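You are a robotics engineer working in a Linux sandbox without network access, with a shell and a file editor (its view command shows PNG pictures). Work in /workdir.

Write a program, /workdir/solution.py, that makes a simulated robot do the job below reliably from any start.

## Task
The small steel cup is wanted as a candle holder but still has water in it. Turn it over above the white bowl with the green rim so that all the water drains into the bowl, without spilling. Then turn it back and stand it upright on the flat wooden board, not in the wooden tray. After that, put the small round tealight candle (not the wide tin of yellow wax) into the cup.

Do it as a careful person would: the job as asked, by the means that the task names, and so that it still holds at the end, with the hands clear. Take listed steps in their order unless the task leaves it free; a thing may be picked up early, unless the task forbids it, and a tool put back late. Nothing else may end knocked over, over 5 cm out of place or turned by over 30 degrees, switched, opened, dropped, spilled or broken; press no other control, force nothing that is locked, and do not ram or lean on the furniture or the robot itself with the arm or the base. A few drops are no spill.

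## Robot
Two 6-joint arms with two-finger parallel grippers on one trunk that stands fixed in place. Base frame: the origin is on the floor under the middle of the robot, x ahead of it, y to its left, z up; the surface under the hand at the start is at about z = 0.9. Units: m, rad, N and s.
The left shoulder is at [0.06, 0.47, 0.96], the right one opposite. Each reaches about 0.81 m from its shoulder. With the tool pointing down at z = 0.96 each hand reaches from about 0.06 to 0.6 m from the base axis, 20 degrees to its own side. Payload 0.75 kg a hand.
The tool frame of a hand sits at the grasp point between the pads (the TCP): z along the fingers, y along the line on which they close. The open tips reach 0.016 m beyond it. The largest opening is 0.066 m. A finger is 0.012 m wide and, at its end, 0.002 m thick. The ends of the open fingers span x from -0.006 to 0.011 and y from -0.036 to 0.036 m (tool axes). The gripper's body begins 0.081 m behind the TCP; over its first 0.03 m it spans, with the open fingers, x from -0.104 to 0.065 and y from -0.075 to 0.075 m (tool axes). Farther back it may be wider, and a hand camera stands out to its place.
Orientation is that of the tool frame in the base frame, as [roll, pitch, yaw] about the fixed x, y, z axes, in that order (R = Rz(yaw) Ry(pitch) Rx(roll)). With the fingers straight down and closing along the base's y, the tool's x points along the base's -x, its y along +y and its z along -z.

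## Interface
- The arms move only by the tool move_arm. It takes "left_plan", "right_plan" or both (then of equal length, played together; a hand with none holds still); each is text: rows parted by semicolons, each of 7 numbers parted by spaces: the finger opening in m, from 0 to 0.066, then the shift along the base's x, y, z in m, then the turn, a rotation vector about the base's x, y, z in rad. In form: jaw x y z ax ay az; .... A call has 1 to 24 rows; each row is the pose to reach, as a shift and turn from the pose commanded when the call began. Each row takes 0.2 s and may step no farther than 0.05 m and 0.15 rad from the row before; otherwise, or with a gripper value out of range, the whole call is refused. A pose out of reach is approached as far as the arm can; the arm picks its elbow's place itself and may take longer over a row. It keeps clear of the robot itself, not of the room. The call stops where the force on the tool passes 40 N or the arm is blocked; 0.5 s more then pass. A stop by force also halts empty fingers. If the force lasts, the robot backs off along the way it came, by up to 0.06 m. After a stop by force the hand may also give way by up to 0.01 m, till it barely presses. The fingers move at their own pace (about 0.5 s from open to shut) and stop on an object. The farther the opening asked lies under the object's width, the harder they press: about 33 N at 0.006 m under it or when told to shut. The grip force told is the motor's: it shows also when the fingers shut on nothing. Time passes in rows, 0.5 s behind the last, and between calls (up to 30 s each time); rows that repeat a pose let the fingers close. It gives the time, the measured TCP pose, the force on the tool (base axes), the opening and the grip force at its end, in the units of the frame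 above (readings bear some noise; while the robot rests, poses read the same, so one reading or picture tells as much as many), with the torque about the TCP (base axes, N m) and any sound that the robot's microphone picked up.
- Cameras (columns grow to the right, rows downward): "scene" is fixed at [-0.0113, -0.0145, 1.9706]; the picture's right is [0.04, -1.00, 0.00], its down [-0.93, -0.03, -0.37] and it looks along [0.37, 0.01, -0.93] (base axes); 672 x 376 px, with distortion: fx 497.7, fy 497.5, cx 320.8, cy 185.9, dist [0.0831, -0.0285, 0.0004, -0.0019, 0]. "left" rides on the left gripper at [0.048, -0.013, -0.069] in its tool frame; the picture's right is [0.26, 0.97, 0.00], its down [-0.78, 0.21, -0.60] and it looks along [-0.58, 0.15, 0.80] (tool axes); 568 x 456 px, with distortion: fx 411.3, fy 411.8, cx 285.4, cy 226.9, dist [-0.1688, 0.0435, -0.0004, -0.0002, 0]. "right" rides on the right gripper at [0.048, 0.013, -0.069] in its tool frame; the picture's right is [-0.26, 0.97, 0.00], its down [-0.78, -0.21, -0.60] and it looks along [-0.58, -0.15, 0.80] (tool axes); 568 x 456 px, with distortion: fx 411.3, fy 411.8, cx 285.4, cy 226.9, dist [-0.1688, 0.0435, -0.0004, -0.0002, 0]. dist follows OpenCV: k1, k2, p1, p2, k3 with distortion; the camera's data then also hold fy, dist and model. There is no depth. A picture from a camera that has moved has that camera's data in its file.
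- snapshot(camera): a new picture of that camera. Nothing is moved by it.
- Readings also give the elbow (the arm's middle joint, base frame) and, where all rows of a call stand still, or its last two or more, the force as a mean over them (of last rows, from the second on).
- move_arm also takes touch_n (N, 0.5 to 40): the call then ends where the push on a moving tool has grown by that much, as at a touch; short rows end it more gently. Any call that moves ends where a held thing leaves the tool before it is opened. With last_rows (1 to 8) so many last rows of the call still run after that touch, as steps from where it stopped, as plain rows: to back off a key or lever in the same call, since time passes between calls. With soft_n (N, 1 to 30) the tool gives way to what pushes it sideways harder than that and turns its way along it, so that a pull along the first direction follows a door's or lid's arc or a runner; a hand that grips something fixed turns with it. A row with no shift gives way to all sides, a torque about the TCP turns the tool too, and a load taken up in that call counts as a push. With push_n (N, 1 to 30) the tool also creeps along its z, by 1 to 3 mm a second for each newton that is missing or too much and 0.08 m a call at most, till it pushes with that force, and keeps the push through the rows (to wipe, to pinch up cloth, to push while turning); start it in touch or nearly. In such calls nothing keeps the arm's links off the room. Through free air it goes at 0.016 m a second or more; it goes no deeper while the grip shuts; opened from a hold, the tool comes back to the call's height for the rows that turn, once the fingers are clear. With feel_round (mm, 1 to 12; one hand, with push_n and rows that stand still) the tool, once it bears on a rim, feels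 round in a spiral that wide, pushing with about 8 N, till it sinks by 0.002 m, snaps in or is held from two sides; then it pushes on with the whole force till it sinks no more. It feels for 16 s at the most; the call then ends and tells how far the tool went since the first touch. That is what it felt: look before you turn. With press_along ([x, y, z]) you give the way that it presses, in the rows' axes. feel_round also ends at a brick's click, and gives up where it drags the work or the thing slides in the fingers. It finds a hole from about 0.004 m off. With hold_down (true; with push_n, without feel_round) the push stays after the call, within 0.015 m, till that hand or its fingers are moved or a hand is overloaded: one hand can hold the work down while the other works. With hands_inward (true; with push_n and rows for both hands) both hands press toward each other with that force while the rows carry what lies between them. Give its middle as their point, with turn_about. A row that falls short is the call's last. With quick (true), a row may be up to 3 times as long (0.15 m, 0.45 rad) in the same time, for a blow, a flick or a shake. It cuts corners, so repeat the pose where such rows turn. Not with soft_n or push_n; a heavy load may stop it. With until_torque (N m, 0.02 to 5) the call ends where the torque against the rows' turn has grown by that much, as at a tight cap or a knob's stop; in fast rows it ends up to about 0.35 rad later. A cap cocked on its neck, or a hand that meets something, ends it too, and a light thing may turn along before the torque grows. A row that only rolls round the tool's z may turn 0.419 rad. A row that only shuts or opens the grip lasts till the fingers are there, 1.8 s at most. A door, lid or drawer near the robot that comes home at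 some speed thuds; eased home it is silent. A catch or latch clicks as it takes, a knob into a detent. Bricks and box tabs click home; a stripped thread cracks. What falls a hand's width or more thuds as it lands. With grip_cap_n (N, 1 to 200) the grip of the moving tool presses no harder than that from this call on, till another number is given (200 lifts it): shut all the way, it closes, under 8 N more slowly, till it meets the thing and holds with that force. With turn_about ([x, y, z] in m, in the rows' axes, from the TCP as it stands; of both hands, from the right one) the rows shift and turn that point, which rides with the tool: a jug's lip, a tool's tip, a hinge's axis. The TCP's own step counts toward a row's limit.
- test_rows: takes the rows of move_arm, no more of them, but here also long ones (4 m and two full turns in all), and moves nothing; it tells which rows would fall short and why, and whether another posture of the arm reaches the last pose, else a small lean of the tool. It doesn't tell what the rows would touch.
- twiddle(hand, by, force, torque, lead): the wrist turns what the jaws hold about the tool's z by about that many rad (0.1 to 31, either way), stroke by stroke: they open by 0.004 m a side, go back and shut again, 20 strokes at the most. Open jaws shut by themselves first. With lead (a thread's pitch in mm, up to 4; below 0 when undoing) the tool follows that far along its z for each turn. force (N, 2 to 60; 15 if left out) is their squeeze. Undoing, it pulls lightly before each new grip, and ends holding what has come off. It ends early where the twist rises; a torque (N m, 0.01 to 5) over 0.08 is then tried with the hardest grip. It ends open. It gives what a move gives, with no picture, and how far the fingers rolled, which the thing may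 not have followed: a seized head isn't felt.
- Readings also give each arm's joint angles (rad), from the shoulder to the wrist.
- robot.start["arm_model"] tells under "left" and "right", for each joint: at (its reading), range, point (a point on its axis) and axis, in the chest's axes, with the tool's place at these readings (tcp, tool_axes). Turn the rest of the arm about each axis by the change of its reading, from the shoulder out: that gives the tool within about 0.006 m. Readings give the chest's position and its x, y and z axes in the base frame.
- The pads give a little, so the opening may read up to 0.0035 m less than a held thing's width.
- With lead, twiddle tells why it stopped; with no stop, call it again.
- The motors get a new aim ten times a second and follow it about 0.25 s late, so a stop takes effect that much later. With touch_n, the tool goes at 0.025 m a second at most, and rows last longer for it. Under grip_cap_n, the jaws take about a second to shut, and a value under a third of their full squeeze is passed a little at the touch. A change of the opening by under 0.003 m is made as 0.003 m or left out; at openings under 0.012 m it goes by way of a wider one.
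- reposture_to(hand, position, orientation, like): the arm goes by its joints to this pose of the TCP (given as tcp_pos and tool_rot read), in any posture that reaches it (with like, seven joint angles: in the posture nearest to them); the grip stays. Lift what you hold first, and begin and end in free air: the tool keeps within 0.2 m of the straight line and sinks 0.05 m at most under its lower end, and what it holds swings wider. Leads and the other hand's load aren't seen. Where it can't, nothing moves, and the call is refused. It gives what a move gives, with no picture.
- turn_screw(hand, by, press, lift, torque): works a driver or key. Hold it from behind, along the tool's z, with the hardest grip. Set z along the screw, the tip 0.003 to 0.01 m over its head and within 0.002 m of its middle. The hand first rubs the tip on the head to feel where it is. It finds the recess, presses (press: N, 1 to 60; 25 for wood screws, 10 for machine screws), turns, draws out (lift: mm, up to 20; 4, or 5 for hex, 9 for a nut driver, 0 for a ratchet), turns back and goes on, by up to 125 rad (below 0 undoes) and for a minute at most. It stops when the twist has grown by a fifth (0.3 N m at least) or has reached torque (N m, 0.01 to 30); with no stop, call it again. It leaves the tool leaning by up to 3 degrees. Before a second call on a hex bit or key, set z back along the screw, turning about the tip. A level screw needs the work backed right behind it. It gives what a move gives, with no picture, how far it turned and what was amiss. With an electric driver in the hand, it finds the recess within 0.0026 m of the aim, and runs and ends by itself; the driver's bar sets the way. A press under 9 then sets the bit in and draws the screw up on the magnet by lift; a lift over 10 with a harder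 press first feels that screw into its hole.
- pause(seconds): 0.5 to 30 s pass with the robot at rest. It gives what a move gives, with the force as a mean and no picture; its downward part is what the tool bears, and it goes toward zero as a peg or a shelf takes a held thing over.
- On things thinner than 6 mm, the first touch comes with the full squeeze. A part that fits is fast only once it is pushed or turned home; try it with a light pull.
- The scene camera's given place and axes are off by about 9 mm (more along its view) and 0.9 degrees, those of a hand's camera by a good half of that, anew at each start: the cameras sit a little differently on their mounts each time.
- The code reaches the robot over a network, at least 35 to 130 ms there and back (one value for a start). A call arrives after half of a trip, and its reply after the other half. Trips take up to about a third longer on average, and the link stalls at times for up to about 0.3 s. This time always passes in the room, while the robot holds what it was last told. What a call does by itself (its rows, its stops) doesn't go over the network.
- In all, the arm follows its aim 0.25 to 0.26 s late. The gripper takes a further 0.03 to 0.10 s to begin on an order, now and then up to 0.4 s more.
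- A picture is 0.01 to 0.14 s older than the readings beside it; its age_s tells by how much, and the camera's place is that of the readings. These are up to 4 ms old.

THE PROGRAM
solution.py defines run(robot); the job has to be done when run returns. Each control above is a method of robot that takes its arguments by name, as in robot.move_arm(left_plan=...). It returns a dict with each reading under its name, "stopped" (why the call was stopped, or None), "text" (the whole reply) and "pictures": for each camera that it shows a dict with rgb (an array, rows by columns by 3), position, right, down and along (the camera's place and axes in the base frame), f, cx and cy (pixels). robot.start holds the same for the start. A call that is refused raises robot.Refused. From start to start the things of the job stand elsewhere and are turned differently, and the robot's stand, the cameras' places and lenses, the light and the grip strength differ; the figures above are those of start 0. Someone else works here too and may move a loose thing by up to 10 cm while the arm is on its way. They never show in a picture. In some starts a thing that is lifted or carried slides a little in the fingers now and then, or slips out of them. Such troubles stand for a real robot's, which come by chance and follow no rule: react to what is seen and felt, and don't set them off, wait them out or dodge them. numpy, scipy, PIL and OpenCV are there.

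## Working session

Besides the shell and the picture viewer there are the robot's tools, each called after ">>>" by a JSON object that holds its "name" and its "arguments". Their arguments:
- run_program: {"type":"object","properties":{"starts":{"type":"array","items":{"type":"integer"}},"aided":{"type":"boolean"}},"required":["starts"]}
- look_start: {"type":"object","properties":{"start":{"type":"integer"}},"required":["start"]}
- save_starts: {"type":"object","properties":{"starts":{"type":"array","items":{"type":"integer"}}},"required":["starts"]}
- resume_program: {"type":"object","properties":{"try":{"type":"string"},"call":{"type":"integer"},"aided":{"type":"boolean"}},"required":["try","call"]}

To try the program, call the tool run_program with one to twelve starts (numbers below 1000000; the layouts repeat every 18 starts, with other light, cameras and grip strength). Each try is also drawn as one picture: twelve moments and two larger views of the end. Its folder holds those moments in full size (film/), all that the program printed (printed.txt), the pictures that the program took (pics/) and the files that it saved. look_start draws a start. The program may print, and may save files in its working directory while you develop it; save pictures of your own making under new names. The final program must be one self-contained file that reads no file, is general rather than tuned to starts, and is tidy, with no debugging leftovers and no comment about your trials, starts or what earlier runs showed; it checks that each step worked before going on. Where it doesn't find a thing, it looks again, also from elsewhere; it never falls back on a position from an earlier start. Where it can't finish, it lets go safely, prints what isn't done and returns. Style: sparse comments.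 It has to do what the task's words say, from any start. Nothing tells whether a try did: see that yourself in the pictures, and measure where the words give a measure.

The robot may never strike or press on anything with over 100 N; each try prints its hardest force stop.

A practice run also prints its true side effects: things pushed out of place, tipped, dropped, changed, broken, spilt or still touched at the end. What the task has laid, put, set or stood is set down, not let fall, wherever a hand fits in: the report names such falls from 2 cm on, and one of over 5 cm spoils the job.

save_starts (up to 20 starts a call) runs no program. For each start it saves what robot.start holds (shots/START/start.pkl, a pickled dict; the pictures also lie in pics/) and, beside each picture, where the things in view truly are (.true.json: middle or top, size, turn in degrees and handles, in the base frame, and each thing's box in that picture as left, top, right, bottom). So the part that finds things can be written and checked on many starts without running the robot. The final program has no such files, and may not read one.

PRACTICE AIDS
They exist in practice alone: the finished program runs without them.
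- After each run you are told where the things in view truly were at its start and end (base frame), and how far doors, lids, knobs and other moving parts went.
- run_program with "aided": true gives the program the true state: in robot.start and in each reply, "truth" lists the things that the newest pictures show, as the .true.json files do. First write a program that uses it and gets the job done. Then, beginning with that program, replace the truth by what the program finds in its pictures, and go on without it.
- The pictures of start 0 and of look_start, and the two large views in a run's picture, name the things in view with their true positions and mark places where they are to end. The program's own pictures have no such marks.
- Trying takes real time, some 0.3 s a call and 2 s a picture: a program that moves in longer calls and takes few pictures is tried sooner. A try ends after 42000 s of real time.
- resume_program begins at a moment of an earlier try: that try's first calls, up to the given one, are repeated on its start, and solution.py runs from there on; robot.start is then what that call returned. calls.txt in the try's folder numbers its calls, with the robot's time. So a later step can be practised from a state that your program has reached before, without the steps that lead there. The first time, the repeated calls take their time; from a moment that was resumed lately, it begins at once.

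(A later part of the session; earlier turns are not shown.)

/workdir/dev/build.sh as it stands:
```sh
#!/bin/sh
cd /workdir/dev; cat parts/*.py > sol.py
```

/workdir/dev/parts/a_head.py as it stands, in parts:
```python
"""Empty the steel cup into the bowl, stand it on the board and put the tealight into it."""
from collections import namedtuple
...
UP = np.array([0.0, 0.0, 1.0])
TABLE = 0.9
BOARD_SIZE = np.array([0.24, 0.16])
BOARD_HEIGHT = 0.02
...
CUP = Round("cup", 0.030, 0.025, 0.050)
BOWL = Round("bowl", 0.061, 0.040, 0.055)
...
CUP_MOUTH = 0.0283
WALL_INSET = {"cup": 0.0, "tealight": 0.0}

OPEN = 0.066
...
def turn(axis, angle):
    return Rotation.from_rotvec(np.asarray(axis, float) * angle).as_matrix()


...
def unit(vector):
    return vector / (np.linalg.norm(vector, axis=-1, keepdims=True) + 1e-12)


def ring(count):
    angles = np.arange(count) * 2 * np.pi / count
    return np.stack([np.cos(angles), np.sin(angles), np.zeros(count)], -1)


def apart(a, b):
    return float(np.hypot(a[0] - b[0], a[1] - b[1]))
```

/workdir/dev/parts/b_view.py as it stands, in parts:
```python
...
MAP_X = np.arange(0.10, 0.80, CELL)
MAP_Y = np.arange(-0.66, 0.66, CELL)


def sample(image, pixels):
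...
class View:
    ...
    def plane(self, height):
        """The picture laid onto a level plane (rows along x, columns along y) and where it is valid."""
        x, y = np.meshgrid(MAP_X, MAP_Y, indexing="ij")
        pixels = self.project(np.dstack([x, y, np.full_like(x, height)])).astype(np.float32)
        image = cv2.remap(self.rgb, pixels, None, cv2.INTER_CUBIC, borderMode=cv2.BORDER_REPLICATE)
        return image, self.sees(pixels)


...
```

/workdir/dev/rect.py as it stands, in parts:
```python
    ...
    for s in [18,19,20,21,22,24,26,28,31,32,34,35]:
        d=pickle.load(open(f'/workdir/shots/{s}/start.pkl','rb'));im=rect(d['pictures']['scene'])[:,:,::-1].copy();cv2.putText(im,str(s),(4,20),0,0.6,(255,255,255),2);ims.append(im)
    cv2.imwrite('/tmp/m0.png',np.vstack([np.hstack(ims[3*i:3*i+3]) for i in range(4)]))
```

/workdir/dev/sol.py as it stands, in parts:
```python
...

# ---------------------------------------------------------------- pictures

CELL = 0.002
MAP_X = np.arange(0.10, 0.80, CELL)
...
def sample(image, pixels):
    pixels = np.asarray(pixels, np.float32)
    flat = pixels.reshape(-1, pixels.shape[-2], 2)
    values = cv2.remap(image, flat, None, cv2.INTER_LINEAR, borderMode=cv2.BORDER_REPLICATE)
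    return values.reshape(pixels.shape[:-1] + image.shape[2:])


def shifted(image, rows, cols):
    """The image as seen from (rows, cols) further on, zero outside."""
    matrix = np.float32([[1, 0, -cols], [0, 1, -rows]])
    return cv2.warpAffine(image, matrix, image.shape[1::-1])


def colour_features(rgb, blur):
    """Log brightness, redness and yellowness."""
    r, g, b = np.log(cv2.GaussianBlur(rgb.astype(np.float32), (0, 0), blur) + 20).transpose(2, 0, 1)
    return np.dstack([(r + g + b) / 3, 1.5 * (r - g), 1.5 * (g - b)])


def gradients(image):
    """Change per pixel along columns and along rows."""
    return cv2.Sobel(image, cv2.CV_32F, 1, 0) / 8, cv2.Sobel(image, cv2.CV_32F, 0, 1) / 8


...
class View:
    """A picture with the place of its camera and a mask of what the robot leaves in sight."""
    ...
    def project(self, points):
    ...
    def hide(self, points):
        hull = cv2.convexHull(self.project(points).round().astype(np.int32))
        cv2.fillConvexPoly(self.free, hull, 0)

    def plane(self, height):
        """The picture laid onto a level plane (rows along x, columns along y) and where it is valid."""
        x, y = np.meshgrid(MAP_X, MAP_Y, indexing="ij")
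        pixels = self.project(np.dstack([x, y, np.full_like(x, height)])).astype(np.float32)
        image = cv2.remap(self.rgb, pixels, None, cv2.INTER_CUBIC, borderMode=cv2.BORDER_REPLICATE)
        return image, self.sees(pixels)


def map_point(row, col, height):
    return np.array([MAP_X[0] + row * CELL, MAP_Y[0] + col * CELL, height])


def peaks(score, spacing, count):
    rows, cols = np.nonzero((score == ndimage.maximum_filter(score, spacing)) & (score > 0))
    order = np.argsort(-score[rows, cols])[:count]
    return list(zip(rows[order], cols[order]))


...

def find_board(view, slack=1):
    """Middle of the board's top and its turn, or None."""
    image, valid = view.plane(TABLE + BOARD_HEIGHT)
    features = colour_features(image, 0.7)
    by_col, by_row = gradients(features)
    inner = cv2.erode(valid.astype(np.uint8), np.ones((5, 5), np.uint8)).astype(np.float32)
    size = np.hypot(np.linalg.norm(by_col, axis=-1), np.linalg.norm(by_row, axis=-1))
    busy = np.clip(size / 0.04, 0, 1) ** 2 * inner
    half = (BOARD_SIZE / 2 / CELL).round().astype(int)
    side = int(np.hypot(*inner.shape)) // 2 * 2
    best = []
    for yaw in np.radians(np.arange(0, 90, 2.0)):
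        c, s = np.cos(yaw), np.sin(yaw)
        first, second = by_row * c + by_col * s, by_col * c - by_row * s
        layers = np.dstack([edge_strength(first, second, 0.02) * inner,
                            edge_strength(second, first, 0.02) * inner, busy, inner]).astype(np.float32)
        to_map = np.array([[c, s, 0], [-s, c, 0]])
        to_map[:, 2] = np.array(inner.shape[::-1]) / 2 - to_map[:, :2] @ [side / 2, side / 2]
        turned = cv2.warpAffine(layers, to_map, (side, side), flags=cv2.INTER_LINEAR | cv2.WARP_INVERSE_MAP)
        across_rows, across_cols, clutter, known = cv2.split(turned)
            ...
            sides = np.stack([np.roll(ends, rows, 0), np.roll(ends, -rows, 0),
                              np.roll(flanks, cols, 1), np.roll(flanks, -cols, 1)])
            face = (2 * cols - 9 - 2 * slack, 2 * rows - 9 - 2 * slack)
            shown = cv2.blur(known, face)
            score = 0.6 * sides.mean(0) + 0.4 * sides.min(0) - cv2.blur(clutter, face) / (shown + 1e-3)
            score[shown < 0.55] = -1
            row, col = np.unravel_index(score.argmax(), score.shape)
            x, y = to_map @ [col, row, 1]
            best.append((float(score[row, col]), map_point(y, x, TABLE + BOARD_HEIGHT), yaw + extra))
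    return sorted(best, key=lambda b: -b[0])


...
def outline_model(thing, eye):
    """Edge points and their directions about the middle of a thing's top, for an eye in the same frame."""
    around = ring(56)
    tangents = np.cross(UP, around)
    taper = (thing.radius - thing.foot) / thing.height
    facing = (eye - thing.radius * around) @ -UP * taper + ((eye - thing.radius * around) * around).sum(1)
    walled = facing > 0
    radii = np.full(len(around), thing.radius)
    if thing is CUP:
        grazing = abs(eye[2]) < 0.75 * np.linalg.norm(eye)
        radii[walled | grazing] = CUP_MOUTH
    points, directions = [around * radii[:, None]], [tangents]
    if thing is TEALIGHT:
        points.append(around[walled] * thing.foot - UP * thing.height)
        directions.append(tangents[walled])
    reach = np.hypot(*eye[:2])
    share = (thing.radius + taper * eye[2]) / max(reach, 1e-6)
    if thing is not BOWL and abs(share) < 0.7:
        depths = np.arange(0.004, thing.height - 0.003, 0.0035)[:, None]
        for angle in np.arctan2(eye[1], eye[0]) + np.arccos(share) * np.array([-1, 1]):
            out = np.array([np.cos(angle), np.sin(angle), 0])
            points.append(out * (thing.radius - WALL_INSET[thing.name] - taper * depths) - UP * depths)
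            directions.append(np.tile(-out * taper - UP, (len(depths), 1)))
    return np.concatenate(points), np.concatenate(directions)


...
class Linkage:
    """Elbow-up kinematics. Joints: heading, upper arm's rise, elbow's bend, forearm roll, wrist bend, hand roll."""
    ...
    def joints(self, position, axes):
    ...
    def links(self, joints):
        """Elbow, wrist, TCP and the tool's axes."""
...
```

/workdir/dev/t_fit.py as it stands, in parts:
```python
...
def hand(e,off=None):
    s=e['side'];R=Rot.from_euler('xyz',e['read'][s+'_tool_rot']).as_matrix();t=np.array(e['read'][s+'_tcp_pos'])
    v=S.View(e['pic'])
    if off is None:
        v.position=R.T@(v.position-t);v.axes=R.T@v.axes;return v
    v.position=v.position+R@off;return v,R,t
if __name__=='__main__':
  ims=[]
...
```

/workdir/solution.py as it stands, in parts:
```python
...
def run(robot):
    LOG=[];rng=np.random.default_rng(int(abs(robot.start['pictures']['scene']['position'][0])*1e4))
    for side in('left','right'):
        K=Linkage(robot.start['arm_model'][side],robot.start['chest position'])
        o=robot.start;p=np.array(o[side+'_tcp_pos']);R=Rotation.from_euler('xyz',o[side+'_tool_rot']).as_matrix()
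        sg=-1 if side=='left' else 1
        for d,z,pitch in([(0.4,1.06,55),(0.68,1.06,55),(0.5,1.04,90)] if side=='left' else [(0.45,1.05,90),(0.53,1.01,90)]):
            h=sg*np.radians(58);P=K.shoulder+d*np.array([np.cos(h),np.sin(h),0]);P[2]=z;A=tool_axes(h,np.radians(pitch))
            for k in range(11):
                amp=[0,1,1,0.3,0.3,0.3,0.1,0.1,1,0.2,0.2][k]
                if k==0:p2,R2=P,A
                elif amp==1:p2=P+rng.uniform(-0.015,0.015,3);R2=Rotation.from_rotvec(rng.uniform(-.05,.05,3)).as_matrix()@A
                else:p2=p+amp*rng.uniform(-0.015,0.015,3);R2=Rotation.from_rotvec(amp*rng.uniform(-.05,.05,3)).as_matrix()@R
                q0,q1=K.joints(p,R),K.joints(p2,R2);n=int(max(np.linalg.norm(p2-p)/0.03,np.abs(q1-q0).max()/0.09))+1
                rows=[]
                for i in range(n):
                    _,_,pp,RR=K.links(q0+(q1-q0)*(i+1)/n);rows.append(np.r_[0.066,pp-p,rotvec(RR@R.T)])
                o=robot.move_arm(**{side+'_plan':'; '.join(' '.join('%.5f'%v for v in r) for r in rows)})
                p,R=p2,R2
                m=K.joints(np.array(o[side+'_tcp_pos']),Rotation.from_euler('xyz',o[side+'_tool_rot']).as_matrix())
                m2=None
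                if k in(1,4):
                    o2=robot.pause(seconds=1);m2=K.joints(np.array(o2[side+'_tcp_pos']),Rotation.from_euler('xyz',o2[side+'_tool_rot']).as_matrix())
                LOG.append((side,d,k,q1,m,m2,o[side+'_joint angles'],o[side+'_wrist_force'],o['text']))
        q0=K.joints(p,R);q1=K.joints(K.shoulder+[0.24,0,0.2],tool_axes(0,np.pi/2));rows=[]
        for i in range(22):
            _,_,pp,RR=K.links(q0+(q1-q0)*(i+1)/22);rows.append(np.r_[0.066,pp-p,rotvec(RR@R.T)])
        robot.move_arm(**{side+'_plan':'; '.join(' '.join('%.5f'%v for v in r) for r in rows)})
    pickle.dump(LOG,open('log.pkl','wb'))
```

View /tmp/m0.png

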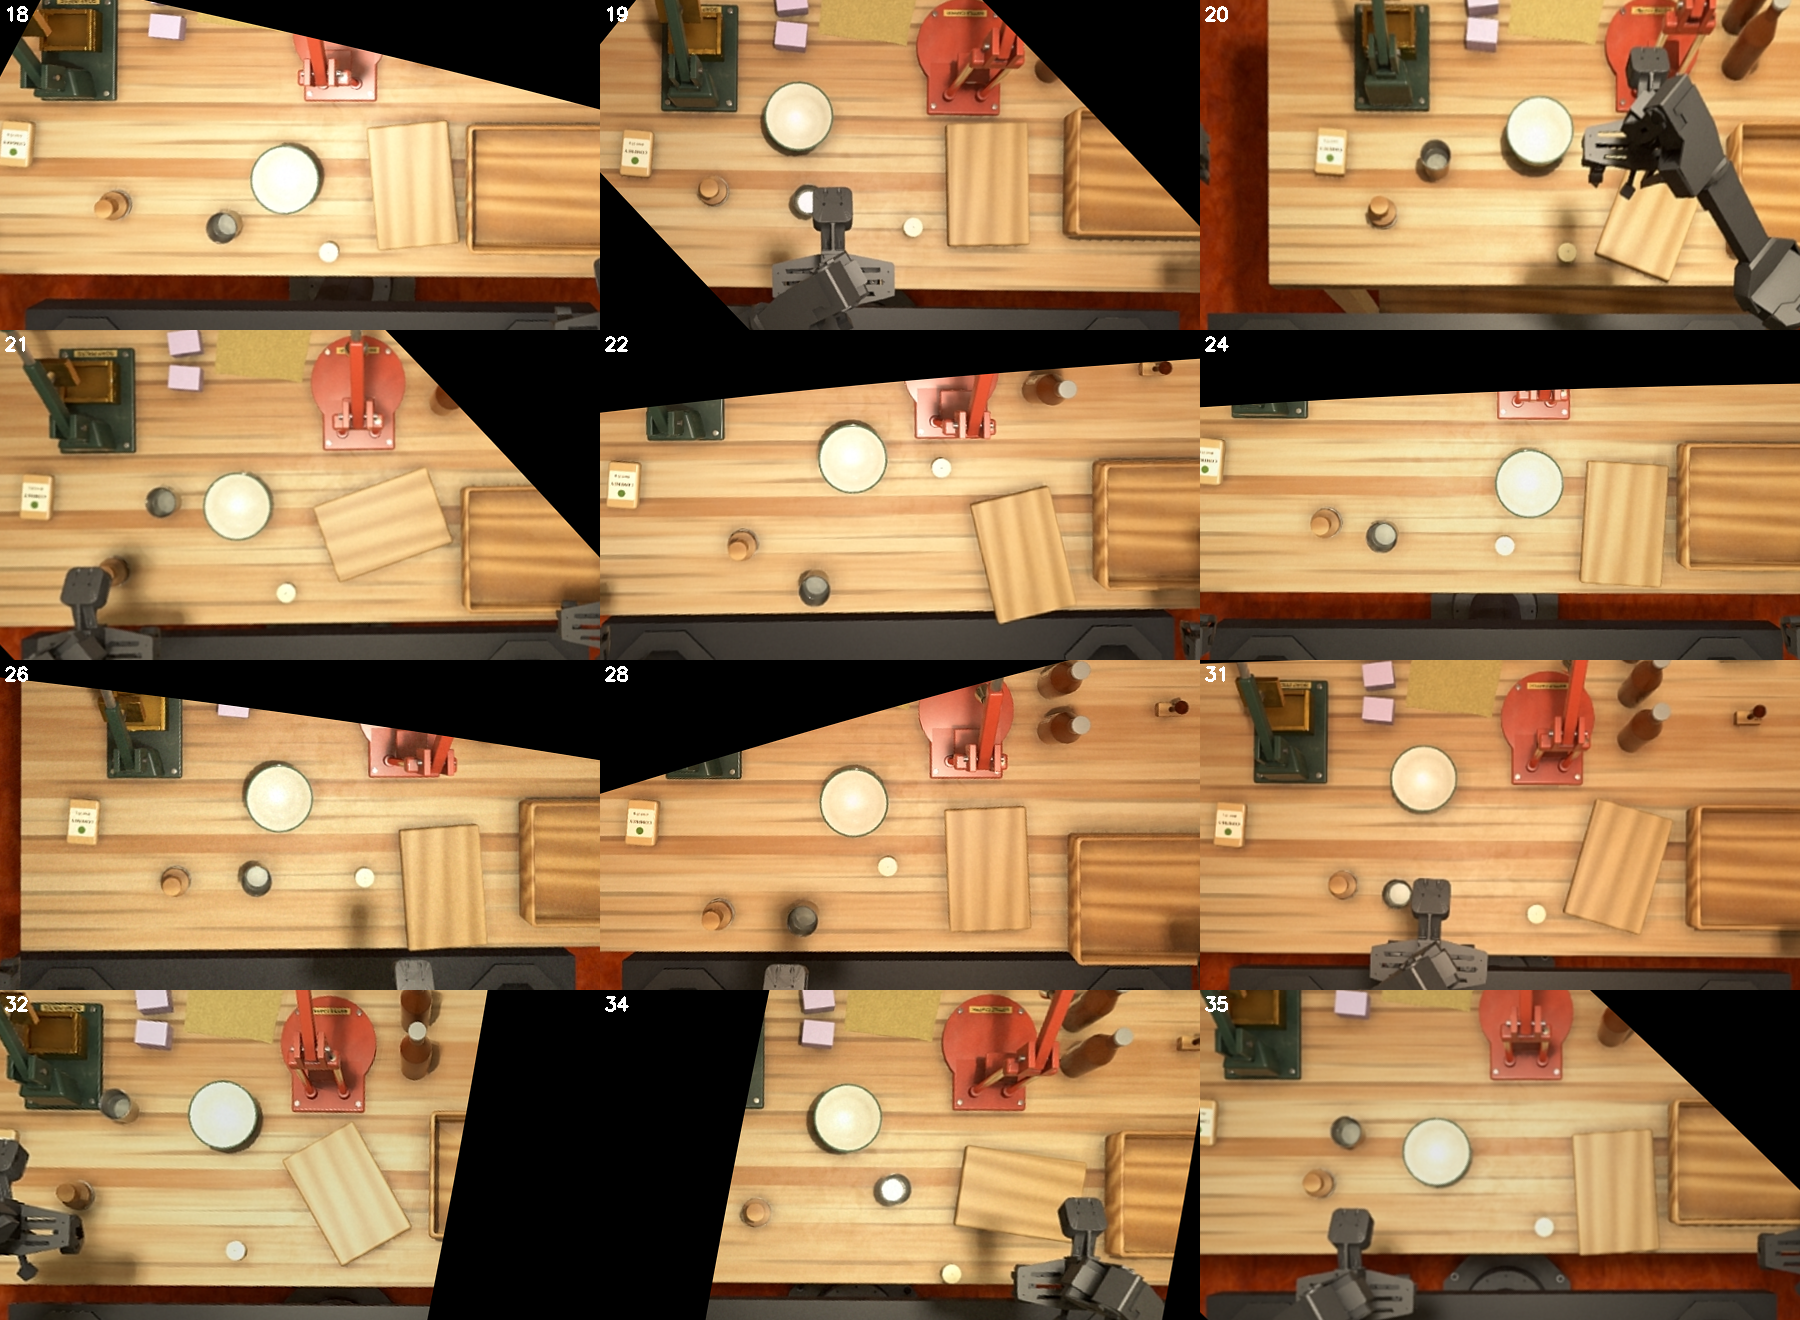

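```bash
cd /workdir/dev; python3 - <<'E'
import re
a=open('parts/a_head.py').read()
a=a.replace('WALL_INSET = {"cup": 0.0, "tealight": 0.0}\n','')
open('parts/a_head.py','w').write(a)
d=open('parts/d_fit.py').read()
d=d.replace(' - WALL_INSET[thing.name]','')
open('parts/d_fit.py','w').write(d)
c=open('parts/c_find.py').read()
i=c.index('def find_board')
head='''Board = namedtuple("Board", "top yaw")


def looks_like(thing, score, middle, border, around):
    """Judges an outline's score and the colours in its middle, at its border and around it."""
    brighter, _, yellower = middle - around
    if thing is CUP:
        return score > 0.38 and yellower < -0.12 and border[0] - around[0] < -0.25 and around[2] > 0.25
    if thing is BOWL:
        return score > 0.72 and brighter > 0 and yellower < -0.12
    return score > 0.6 and 0.03 < brighter < 0.75 and yellower < 0.06 and around[2] > 0.25


def find_round(view, thing):
    """Where the top of such a thing shows if it stands on the table, the likeliest place first."""
    height = TABLE + thing.height
    image, valid = view.plane(height)
    features = colour_features(image, 0.7)
    # The cup is darker than what lies around it, the other two are whiter.
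    tone = -features[..., 0] if thing is CUP else features[..., 0] - features[..., 1:].sum(-1) * 0.5
    by_col, by_row = gradients(tone)
    inner = cv2.erode(valid.astype(np.uint8), np.ones((3, 3), np.uint8)).astype(np.float32)
    radius = thing.radius / CELL
    scales = (0.95, 0.975, 1.0, 1.025, 1.05) if thing is BOWL else (0.92, 1.0, 1.08)
    total = np.zeros((len(scales),) + tone.shape, np.float32)
    seen = np.zeros_like(total)
    directions = ring(32)[:, :2]
    for dr, dc in directions:
        drop = np.maximum(-(by_row * dr + by_col * dc) - np.abs(by_row * dc - by_col * dr), 0)
        edge = drop / (drop + 0.03) * inner
        for k, scale in enumerate(scales):
            total[k] += shifted(edge, dr * radius * scale, dc * radius * scale)
            seen[k] += shifted(inner, dr * radius * scale, dc * radius * scale)
    score = (total / np.maximum(seen, 14 if thing is BOWL else 22)).max(0)

    def colour(row, col, *shares):
        pixels = np.concatenate([[col, row] + directions * radius * share for share in shares])
        good = sample(inner, pixels) > 0.5
        return np.median(sample(features, pixels)[good], 0) if good.any() else np.full(3, np.nan)

    outside = (1.3, 1.5) if thing is BOWL else (1.4, 1.7, 2.0)
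    return [map_point(*cell, height) for cell in peaks(score, int(radius), 12)
            if looks_like(thing, score[cell], colour(*cell, 0.2, 0.4, 0.6, 0.7), colour(*cell, 0.8),
                          colour(*cell, *outside))]


'''
b=c[i:]
b=b.replace('def find_board(view, slack=1):\n    """Middle of the board\'s top and its turn, or None."""','def find_board(view, slack=1):\n    """A plain rectangle of the board\'s size, or None. Its edges may be off by `slack` cells."""')
b=b.replace("    best = []\n","    best, board = 0.28, None\n")
b=b.replace("""            best.append((float(score[row, col]), map_point(y, x, TABLE + BOARD_HEIGHT), yaw + extra))
    return sorted(best, key=lambda b: -b[0])
""","""            if score[row, col] > best:
                best, board = score[row, col], Board(map_point(y, x, TABLE + BOARD_HEIGHT), yaw + extra)
    return board


def find_clutter(view):
    \"\"\"Masks on the map: the bare table, things on it, and those of them that may be tall.\"\"\"
    image, valid = view.plane(TABLE + BOARD_HEIGHT)
    features = colour_features(image, 1.0)
    wood = np.median(features[valid & (MAP_X > 0.25)[:, None]], 0)
    # The table's grain runs along y, so a long median along y gives its local colour.
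    coarse = np.where(valid[..., None], features, wood)[:, ::6]
    local = ndimage.median_filter(coarse, (1, 25, 1), mode="reflect").astype(np.float32)
    local = cv2.resize(local, features.shape[1::-1])

    def foreign(colour):
        change = colour - wood
        return (change[..., 0] < -0.85) | (np.abs(change[..., 1]) > 0.42) | (change[..., 2] < -0.4)

    def solid(mask, close, clean):
        mask = cv2.morphologyEx(mask.astype(np.uint8), cv2.MORPH_CLOSE, disc(close))
        return cv2.morphologyEx(mask, cv2.MORPH_OPEN, disc(clean)) > 0

    rows = np.nonzero(np.mean(foreign(features) | ~valid, 1) < 0.5)[0]
    table = valid & (np.arange(len(MAP_X)) >= rows.min(initial=len(MAP_X)))[:, None]
    outlines = np.linalg.norm(gradients(features)[0], axis=-1) > 0.025
    things = solid(((np.linalg.norm(features - local, axis=-1) > 0.3) | outlines | foreign(features)) & table, 6, 1)
    labels, _ = ndimage.label(solid(foreign(features) & table, 3, 4))
    large = np.bincount(labels.ravel()) * CELL ** 2 > 0.002
    return table & ~things, things, large[labels] & (labels > 0)
""")
open('parts/c_find.py','w').write(head+b)
v=open('parts/b_view.py').read()
v=v.replace('def colour_features','''def disc(radius):
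    return cv2.getStructuringElement(cv2.MORPH_ELLIPSE, (2 * radius + 1, 2 * radius + 1))


def colour_features''')
open('parts/b_view.py','w').write(v)
k=open('parts/e_kin.py').read()
k+='''
def block(xs, ys, zs):
    """Points over a box, about 0.025 apart."""
    spans = [np.linspace(a, b, int(np.ceil(abs(b - a) / 0.025)) + 1) for a, b in (xs, ys, zs)]
    return np.stack(np.meshgrid(*spans), -1).reshape(-1, 3)


def finger(opening, side):
    back = np.repeat([0, 0.015, 0.04, 0.07, 0.097], 4)
    half = np.tile([-1, 1, -1, 1], 5) * (0.005 + 0.2 * back)
    thick = np.tile([0, 0, 1, 1], 5) * (0.0015 + 0.42 * back)
    return np.c_[0.004 + half, side * (opening / 2 + thick), 0.016 - back]


HAND_BODY = (block((-0.04, 0.04), (-0.078, 0.078), (-0.111, -0.081)),
             block((-0.115, -0.03), (-0.025, 0.025), (-0.15, -0.081)),
             block((0.04, 0.074), (-0.033, 0.033), (-0.099, -0.063)),
             np.concatenate([0.045 * ring(8) - UP * back for back in (0.13, 0.165, 0.2, 0.235)]))


def hand_parts(opening):
    """Convex parts of the hand as points in the tool frame."""
    return (finger(opening, -1), finger(opening, 1)) + HAND_BODY


def round_points(thing, top, axis=UP):
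    across = unit(np.cross(axis, [0.1, 1, 0]))
    around = ring(12)[:, :2] @ [across, np.cross(axis, across)]
    return np.r_[top + thing.radius * around, top + thing.foot * around - thing.height * axis]

'''
open('parts/e_kin.py','w').write(k)
E
./build.sh; cat > t_scene.py <<'E'
import sol as S,pickle,json,numpy as np,time,glob,cv2,sys
from scipy.spatial.transform import Rotation as Rot
np.set_printoptions(precision=2,suppress=True,linewidth=200)
N={'steel cup':S.CUP,'soup bowl':S.BOWL,'tealight':S.TEALIGHT}
ims=[]
def masked(d):
    v=S.View(d['pictures']['scene'])
    for side in('left','right'):
        K=S.Linkage(d['arm_model'][side],d['chest position']);p=np.array(d[side+'_tcp_pos']);R=Rot.from_euler('xyz',d[side+'_tool_rot']).as_matrix()
        e,w,_,_=K.links(K.joints(p,R));ball=np.r_[np.eye(3),-np.eye(3),S.ring(8)]
        for part in S.hand_parts(0.066): v.hide(((p+part@R.T)[:,None]+0.02*ball).reshape(-1,3))
        for a,b in((K.shoulder,e),(e,w)): v.hide(np.r_[a+0.07*ball,b+0.07*ball])
    return v
if __name__=='__main__':
  for s in sorted(int(f.split('/')[-1]) for f in glob.glob('/workdir/shots/*')):
    d=pickle.load(open(f'/workdir/shots/{s}/start.pkl','rb'));T={t['name']:t for t in json.load(open(f'/workdir/shots/{s}/pics/000_scene.true.json'))['things']}
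    v=masked(d);line=f'{s}:'
    for n,th in N.items():
        F=S.find_round(v,th)
        line+=f' {th.name} '+','.join(str(round(S.apart(p,T[n]['centre'])*1000)) if n in T else '?' for p in F)
    print(line,end=' | ' if s%2==0 else '\n')
    bare,th,tall=S.find_clutter(v);im=v.plane(0.92)[0][:,:,::-1].copy()
    im[~bare&~th]//=3;im[th]=im[th]//2+np.uint8([120,0,0]);im[tall]=im[tall]//2+np.uint8([0,120,0])
    im=im[::-1,::-1].copy();cv2.putText(im,str(s),(4,20),0,0.7,(255,255,255),2);ims.append(cv2.resize(im,None,fx=0.7,fy=0.7,interpolation=cv2.INTER_AREA))
  cv2.imwrite('/tmp/m0.png',np.vstack([np.hstack(ims[16+4*i:20+4*i]) for i in range(5)]))
E
python3 t_scene.py
```

```text
0: cup 7,27 bowl 7 tealight 3 | 1: cup 8,460 bowl 9 tealight 6,211
2: cup 20 bowl 26 tealight 32,300 | 3: cup 23,248 bowl 21 tealight 17,276
4: cup 24,378 bowl 17 tealight 305,17,316 | 5: cup 29,236 bowl 28 tealight 29,277
6: cup 15,290,521 bowl 16 tealight 15,224 | 7: cup  bowl 13 tealight 14
8: cup 13 bowl 15 tealight 212,441,14 | 9: cup 4,465 bowl 9 tealight 4,75,344
10: cup 14,346 bowl 14 tealight 13,195,289 | 11: cup 17,805 bowl 12 tealight 536,12,122
12: cup 26,333 bowl 27 tealight 27,232 | 13: cup 32,532,418,298,532 bowl 26 tealight 387,486,36,308
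14: cup 22 bowl 17 tealight 16,341 | 15: cup 6 bowl 9 tealight 7,190
16: cup 5 bowl 6 tealight 6,571 | 17: cup 14 bowl 12 tealight 466,10,429
18: cup 21 bowl 20 tealight 23,195 | 19: cup  bowl 7 tealight 4
20: cup 20,25 bowl 20 tealight 333,21,652,589 | 21: cup 9,144 bowl 8 tealight 7,291
22: cup 29,445,397 bowl 27 tealight 287,25,340 | 23: cup 9,327 bowl 9 tealight 6,247
24: cup 9,307 bowl 8 tealight 243,7 | 25: cup 10,320 bowl 6 tealight 5,118
26: cup 14,353,285 bowl 11 tealight 224,12 | 27: cup 4,578 bowl 6 tealight 5,79,412
28: cup 328,13,899 bowl 9 tealight 479,12,547,183 | 29: cup 21,8,795,304 bowl 26 tealight 24,139
30: cup 4 bowl 2 tealight 2,582,202 | 31: cup 264 bowl 29 tealight 24,470
32: cup 17 bowl 16 tealight 21,363 | 33: cup 11,482,234 bowl 15 tealight 453,17,191
34: cup 7 bowl 4 tealight 9,194,574 | 35: cup 15 bowl 18 tealight 18,441
36: cup 5,468 bowl 5 tealight 11,212 | 37: cup 23,451,458,361 bowl 21 tealight 26,209
```

View /tmp/m0.png

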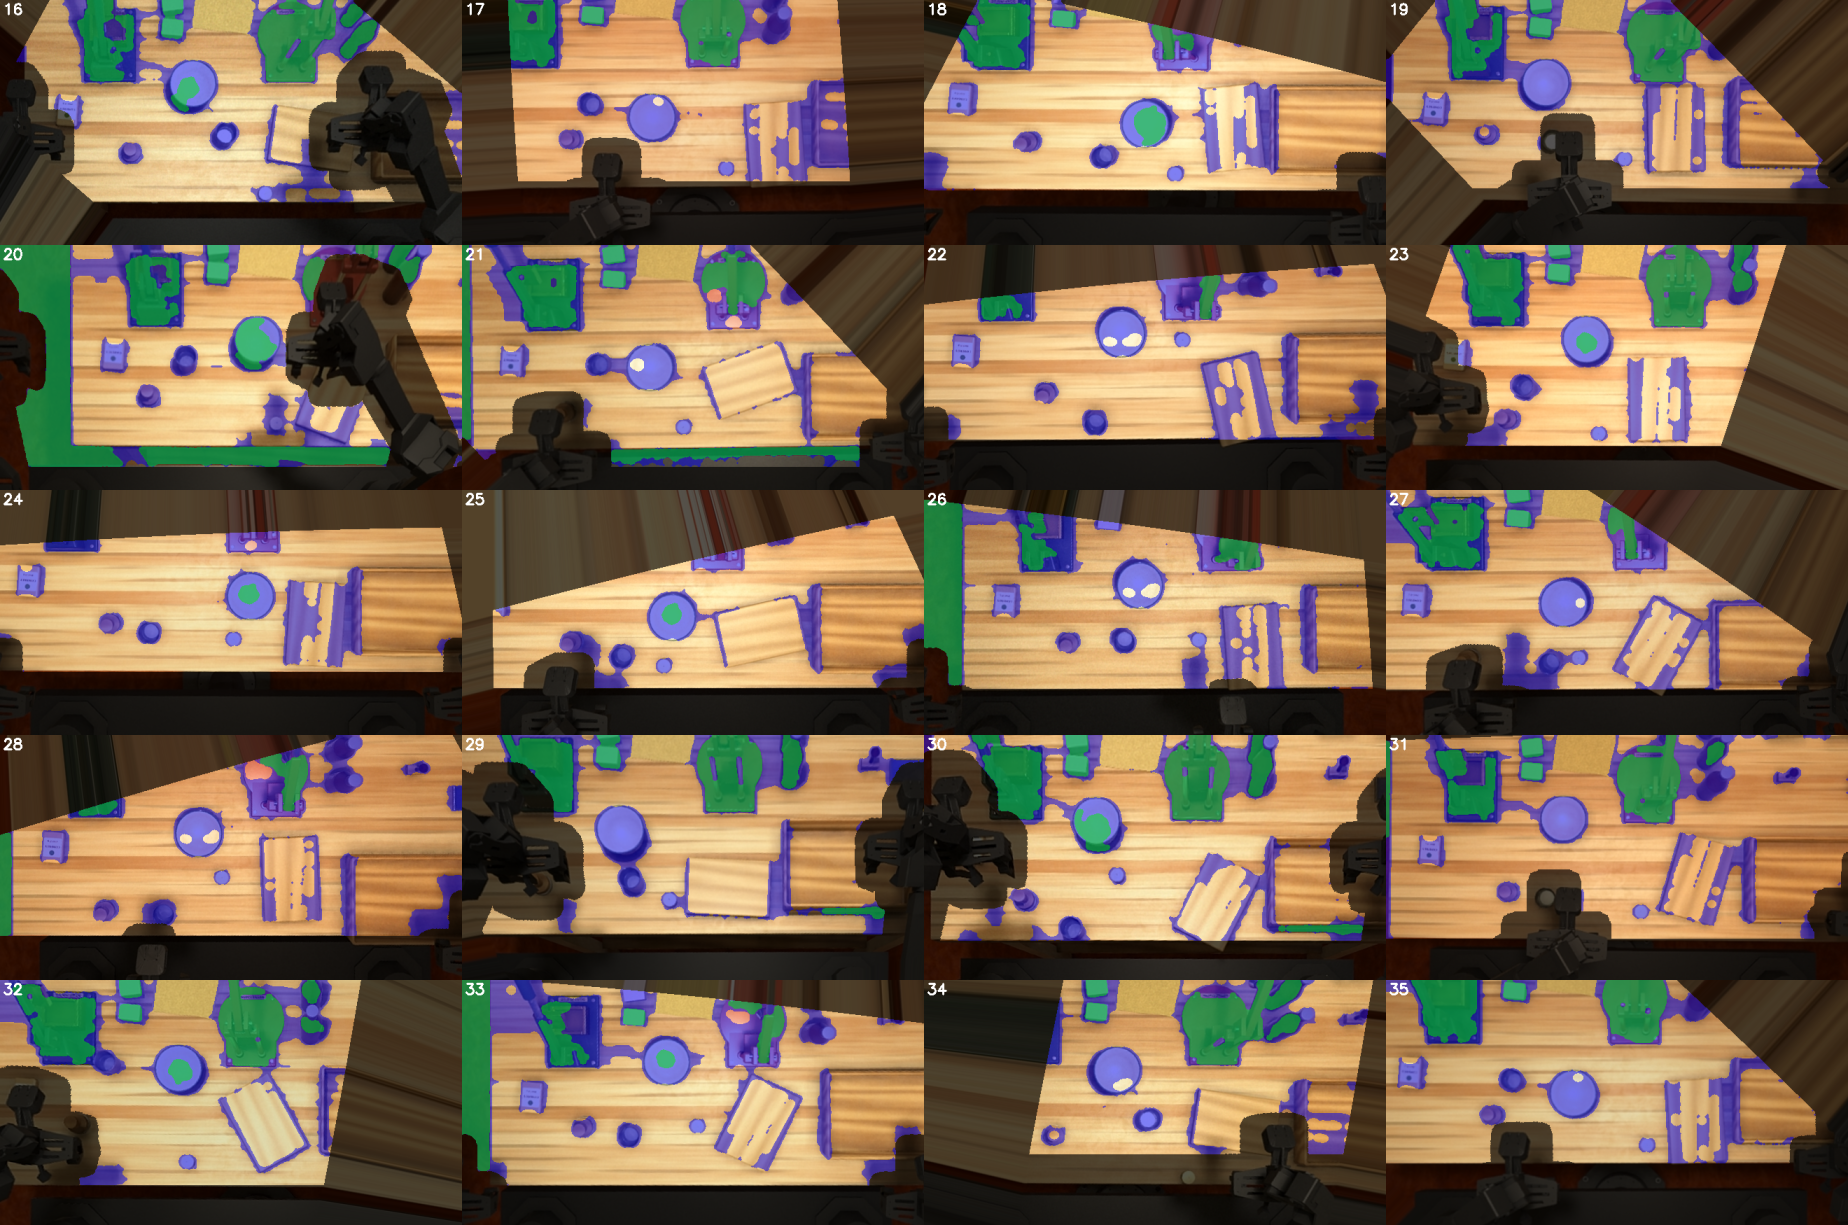

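```bash
cd /workdir/dev; cat > /tmp/t.py <<'E'
import sys;sys.path.insert(0,'/workdir/dev')
from t_scene import *
log=[]
old=S.looks_like
def ll(thing,score,m,b,a):
    r=old(thing,score,m,b,a)
    if r: log.append(np.r_[score,m-a,b-a,a])
    return r
S.looks_like=ll
rows={'steel cup':[],'tealight':[]};tiles={'steel cup':[],'tealight':[]}
for s in range(38):
    d=pickle.load(open(f'/workdir/shots/{s}/start.pkl','rb'));T={t['name']:t for t in json.load(open(f'/workdir/shots/{s}/pics/000_scene.true.json'))['things']}
    v=masked(d)
    for n in rows:
        if n not in T: continue
        log.clear();F=S.find_round(v,N[n])
        for p,l in zip(F,log):
            ok=S.apart(p,T[n]['centre'])<0.04
            if n=='tealight' and 'steel cup' in T and S.apart(p,T['steel cup']['centre'])<0.045: continue
            rows[n].append(np.r_[ok,s,p[:2],l])
            if not ok:
                im=cv2.getRectSubPix(v.rgb[:,:,::-1].copy(),(60,60),tuple(map(float,v.project(p))));im=cv2.resize(im,(90,90));cv2.putText(im,'%d %.2f'%(s,p[0]),(1,10),0,0.35,(255,0,0),1);tiles[n].append(im)
for n,r in rows.items():
    r=np.array(r);print(n);print(np.percentile(r[r[:,0]==1][:,2:],[0,10,50,90,100],axis=0));f=r[r[:,0]==0];print(f[f[:,2]<0.64][:,1:])
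t=tiles['steel cup'];t+=[t[0]*0]*(-len(t)%16);t+=tiles['tealight'];t+=[t[0]*0]*(-len(t)%16)
cv2.imwrite('/tmp/m0.png',np.vstack([np.hstack(t[i:i+16]) for i in range(0,len(t),16)]))
E
python3 /tmp/t.py
```

```text
steel cup
[[ 0.22  0.02  0.44 -0.64 -0.32 -0.5  -0.83 -0.19 -0.25  5.05  0.07  0.38]
 [ 0.3   0.11  0.54 -0.48 -0.25 -0.29 -0.72 -0.17 -0.22  5.11  0.22  0.47]
 [ 0.38  0.18  0.65 -0.22 -0.22 -0.27 -0.61 -0.13 -0.17  5.28  0.3   0.51]
 [ 0.48  0.28  0.72  0.08 -0.14 -0.24 -0.52 -0.03 -0.12  5.36  0.36  0.57]
 [ 0.57  0.34  0.8   0.31  0.03 -0.16 -0.45  0.11  0.09  5.45  0.41  0.59]]
[[ 4.    0.61  0.33  0.44 -0.53 -0.37 -0.2  -0.47 -0.36 -0.19  4.93  0.34  0.5 ]
 [ 5.    0.61  0.32  0.41 -0.52 -0.32 -0.13 -0.38 -0.3  -0.12  4.74  0.18  0.48]
 [ 6.    0.64  0.37  0.4  -0.58 -0.46 -0.18 -0.51 -0.4  -0.17  4.84  0.25  0.5 ]
 [ 9.    0.62  0.52  0.42 -0.12 -0.33 -0.12 -0.3  -0.26 -0.09  4.46  0.19  0.56]
 [10.    0.61  0.34  0.38 -0.61 -0.42 -0.19 -0.54 -0.4  -0.19  4.77  0.26  0.49]
 [12.    0.56  0.33  0.4  -0.66 -0.41 -0.19 -0.66 -0.33 -0.15  4.99  0.34  0.59]
 [13.    0.61  0.55  0.43 -0.69 -0.49 -0.2  -0.6  -0.32 -0.09  5.01  0.32  0.59]
 [13.    0.58  0.4   0.4  -0.67 -0.46 -0.18 -0.61 -0.39 -0.17  4.98  0.28  0.52]
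 [21.    0.58  0.35  0.39 -0.42 -0.36 -0.16 -0.27 -0.34 -0.15  4.59  0.25  0.51]
 [22.    0.61  0.44  0.43 -0.6  -0.45 -0.15 -0.62 -0.4  -0.13  4.91  0.34  0.52]
 [22.    0.61  0.37  0.43 -0.64 -0.38 -0.2  -0.56 -0.36 -0.14  5.05  0.32  0.5 ]
 [23.    0.16  0.5   0.42 -0.37 -1.05 -0.79 -0.38 -1.04 -0.77  4.18  1.32  1.19]
 [25.    0.21  0.5   0.4  -1.03 -0.22 -0.42 -1.4  -0.04 -0.37  5.23  0.32  0.57]
 [26.    0.6   0.34  0.44 -0.62 -0.43 -0.15 -0.62 -0.44 -0.14  4.89  0.33  0.54]
 [26.    0.59  0.25  0.42 -0.46 -0.33 -0.23 -0.46 -0.31 -0.13  5.01  0.29  0.51]
 [28.    0.59  0.34  0.56 -0.75 -0.47 -0.25 -0.61 -0.43 -0.23  5.03  0.45  0.62]
 [28.    0.62 -0.64  0.45 -0.5  -0.27 -0.8  -0.49 -0.27 -0.76  4.88  0.44  0.63]
 [29.    0.59  0.35  0.4  -0.77 -0.49 -0.2  -0.7  -0.44 -0.19  4.92  0.29  0.53]
 [31.    0.57  0.36  0.39 -0.55 -0.42 -0.22 -0.52 -0.35 -0.14  4.83  0.41  0.59]
 [33.    0.58  0.29  0.44 -0.54 -0.36 -0.2  -0.48 -0.34 -0.18  4.97  0.26  0.5 ]
 [37.    0.59  0.48  0.4  -0.62 -0.45 -0.18 -0.67 -0.4  -0.16  4.97  0.41  0.59]]
tealight
[[ 0.23 -0.15  0.78  0.12 -0.37 -0.49  0.11 -0.35 -0.45  4.95  0.01  0.41]
 [ 0.27 -0.11  0.83  0.2  -0.32 -0.42  0.19 -0.31 -0.37  5.2   0.21  0.44]
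 [ 0.32 -0.02  0.85  0.26 -0.27 -0.33  0.25 -0.26 -0.3   5.29  0.28  0.5 ]
 [ 0.4   0.11  0.87  0.32 -0.22 -0.22  0.31 -0.2  -0.19  5.39  0.34  0.55]
 [ 0.53  0.13  0.91  0.59 -0.01 -0.03  0.59 -0.01 -0.04  5.49  0.38  0.59]]
[[ 9.    0.6  -0.09  0.65  0.22 -0.3  -0.37  0.26 -0.3  -0.38  5.3   0.36  0.45]
 [10.    0.6  -0.17  0.63  0.28 -0.25 -0.31  0.23 -0.15 -0.28  5.09  0.29  0.38]]
```

View /tmp/m0.png

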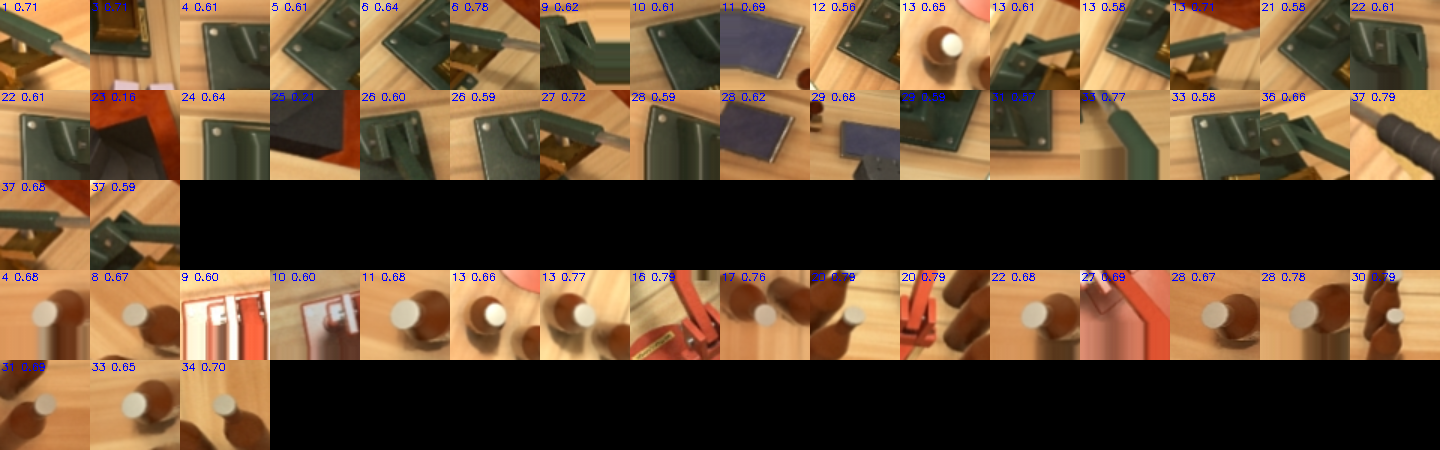

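```bash
cd /workdir/dev; python3 - <<'E'
c=open('parts/c_find.py').read()
c=c.replace("""        return score > 0.38 and yellower < -0.12 and border[0] - around[0] < -0.25 and around[2] > 0.25
""","""        wall = border - around
        return score > 0.4 and yellower < -0.12 and wall[0] < -0.3 and wall[1] > -0.27 and around[2] > 0.25
""").replace("score > 0.6 and 0.03 <","score > 0.68 and 0.03 <")
c=c.replace("""14 if thing is BOWL else 22)).max(0)
""","""14 if thing is BOWL else 22)).max(0)
    score[MAP_X > (0.72 if thing is BOWL else 0.645)] = 0
""")
i=c.index('def find_clutter')
c=c[:i]+'''def find_clutter(view):
    """Masks on the map: the bare table, and what stands on the table or may do so unseen."""
    image, valid = view.plane(TABLE + BOARD_HEIGHT)
    features = colour_features(image, 1.0)
    wood = np.median(features[valid & (MAP_X > 0.25)[:, None]], 0)
    change = features - wood
    foreign = (change[..., 0] < -0.7) | (np.abs(change[..., 1]) > 0.35) | (change[..., 2] < -0.35)
    # The table's grain runs along y, so a long median along y gives its local colour.
    coarse = np.where((valid & ~foreign)[..., None], features, wood)[:, ::6]
    local = cv2.resize(ndimage.median_filter(coarse, (1, 25, 1)), features.shape[1::-1])
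    outlines = np.linalg.norm(gradients(features)[0], axis=-1) > 0.025
    busy = (np.linalg.norm(features - local, axis=-1) > 0.3) | outlines | foreign

    labels, _ = ndimage.label(opened(valid & ~foreign, 4))
    largest = labels == np.bincount(labels[labels > 0], minlength=2).argmax()
    table = np.zeros(valid.shape, np.uint8)
    cv2.fillConvexPoly(table, cv2.convexHull(cv2.findNonZero(largest.astype(np.uint8))), 1)
    table = cv2.erode(table, disc(3)) > 0
    things = opened(~opened(~(busy & table & valid), 6), 1)
    back = (MAP_X > BACK)[:, None]
    return table & valid & ~things, things | (back & ~(table & valid))

'''
open('parts/c_find.py','w').write(c)
v=open('parts/b_view.py').read()
v=v.replace('def colour_features','''def opened(mask, radius):
    return cv2.morphologyEx(mask.astype(np.uint8), cv2.MORPH_OPEN, disc(radius)) > 0


def colour_features''')
v=v.replace("MAP_Y = np.arange(-0.66, 0.66, CELL)\n","MAP_Y = np.arange(-0.66, 0.66, CELL)\nMAP = np.dstack(np.meshgrid(MAP_X, MAP_Y, indexing=\"ij\"))\n")
v=v.replace("""        x, y = np.meshgrid(MAP_X, MAP_Y, indexing="ij")
        pixels = self.project(np.dstack([x, y, np.full_like(x, height)])).astype(np.float32)
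""","""        pixels = self.project(np.dstack([MAP, np.full(MAP.shape[:2], height)])).astype(np.float32)
""")
open('parts/b_view.py','w').write(v)
a=open('parts/a_head.py').read()
a=a.replace("BOARD_SIZE =","BACK = 0.52  # large things farther away than this count as tall\nBOARD_SIZE =",1)
open('parts/a_head.py','w').write(a)
E
cat > parts/f_room.py <<'E'

# ---------------------------------------------------------------- what stands in the way

def board_margin(board, points):
    """How far inside the board's edges the points lie."""
    local = (points[..., :2] - board.top[:2]) @ turn(UP, board.yaw)[:2, :2]
    return (BOARD_SIZE / 2 - np.abs(local)).min(-1)


def distance_to(mask):
    return cv2.distanceTransform((~mask).astype(np.uint8), cv2.DIST_L2, 5) * CELL


class Room:
    """The things of the job and the clutter around them. `shift` leads from the scene camera to the hands."""

    def __init__(self):
        self.tops = {}
        self.board = None
        self.shift = np.zeros(3)
        self.bare = self.low = self.tall = None

    def chart(self, view):
        bare, things = find_clutter(view)
        known = board_margin(self.board, MAP) > -0.012
        for thing, top in self.tops.items():
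            known |= np.linalg.norm(MAP - top[:2], axis=-1) < thing.radius + 0.025
        things &= ~known
        self.bare = distance_to(~bare | (board_margin(self.board, MAP) > 0))
        self.low = distance_to(opened(things, 2))
        self.tall = distance_to(opened(things & (MAP_X > BACK)[:, None], 11))

    def lookup(self, chart, points):
        cells = ((points - self.shift)[..., :2] - MAP[0, 0]) / CELL
        return ndimage.map_coordinates(chart, np.moveaxis(cells, -1, 0), order=0, mode="nearest")

    def gaps(self, points, without):
        """For each obstacle, how far the points are beside it and above it."""
        seen = points - self.shift
        layers = [(np.zeros(len(points)), TABLE),
                  (-board_margin(self.board, seen), self.board.top[2]),
                  (self.lookup(self.low, points), TABLE + 0.06),
                  (self.lookup(self.tall, points), TABLE + 0.35)]
        layers += [(np.linalg.norm((seen - top)[:, :2], axis=1) - thing.radius, top[2])
                   for thing, top in self.tops.items() if thing is not without]
        return np.array([beside for beside, _ in layers]), np.array([points[:, 2] - top for _, top in layers])

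    def clearance(self, points, without=None):
        return np.maximum(*self.gaps(points, without)).min()

    def headroom(self, points, margin, without=None):
        """The least height of the points over anything that is within `margin` of them sideways."""
        beside, above = self.gaps(points, without)
        return above[beside < margin].min()

E
./build.sh; cat > /tmp/t.py <<'E'
import sys;sys.path.insert(0,'/workdir/dev')
from t_scene import *
for s in range(16,36):
    d=pickle.load(open(f'/workdir/shots/{s}/start.pkl','rb'));T={t['name']:t for t in json.load(open(f'/workdir/shots/{s}/pics/000_scene.true.json'))['things']}
    v=masked(d);r=S.Room()
    for th in N.values():
        F=[p for p in S.find_round(v,th) if all(S.apart(p,t)>o.radius+0.01 for o,t in r.tops.items())]
        if F:r.tops[th]=F[0]
        print(len(F),end='')
    print(end=' ')
    r.board=S.find_board(v) or S.Board(np.array([0.4,-0.3,0.92]),0);r.chart(v)
    im=v.plane(0.92)[0][:,:,::-1].copy()
    th=r.low==0;tall=r.tall==0
    im[r.bare==0]//=2;im[th]=im[th]//2+np.uint8([120,0,0]);im[tall]=im[tall]//2+np.uint8([0,120,0])
    im=im[::-1,::-1].copy();cv2.putText(im,str(s),(4,20),0,0.7,(255,255,255),2);ims.append(cv2.resize(im,None,fx=0.6,fy=0.6,interpolation=cv2.INTER_AREA))
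cv2.imwrite('/tmp/m0.png',np.vstack([np.hstack(ims[4*i:4+4*i]) for i in range(5)]))
E
python3 /tmp/t.py
```

```text
111 111 111 011 211 111 111 111 211 211 111 111 211 211 111 011 111 112 111 111 
```

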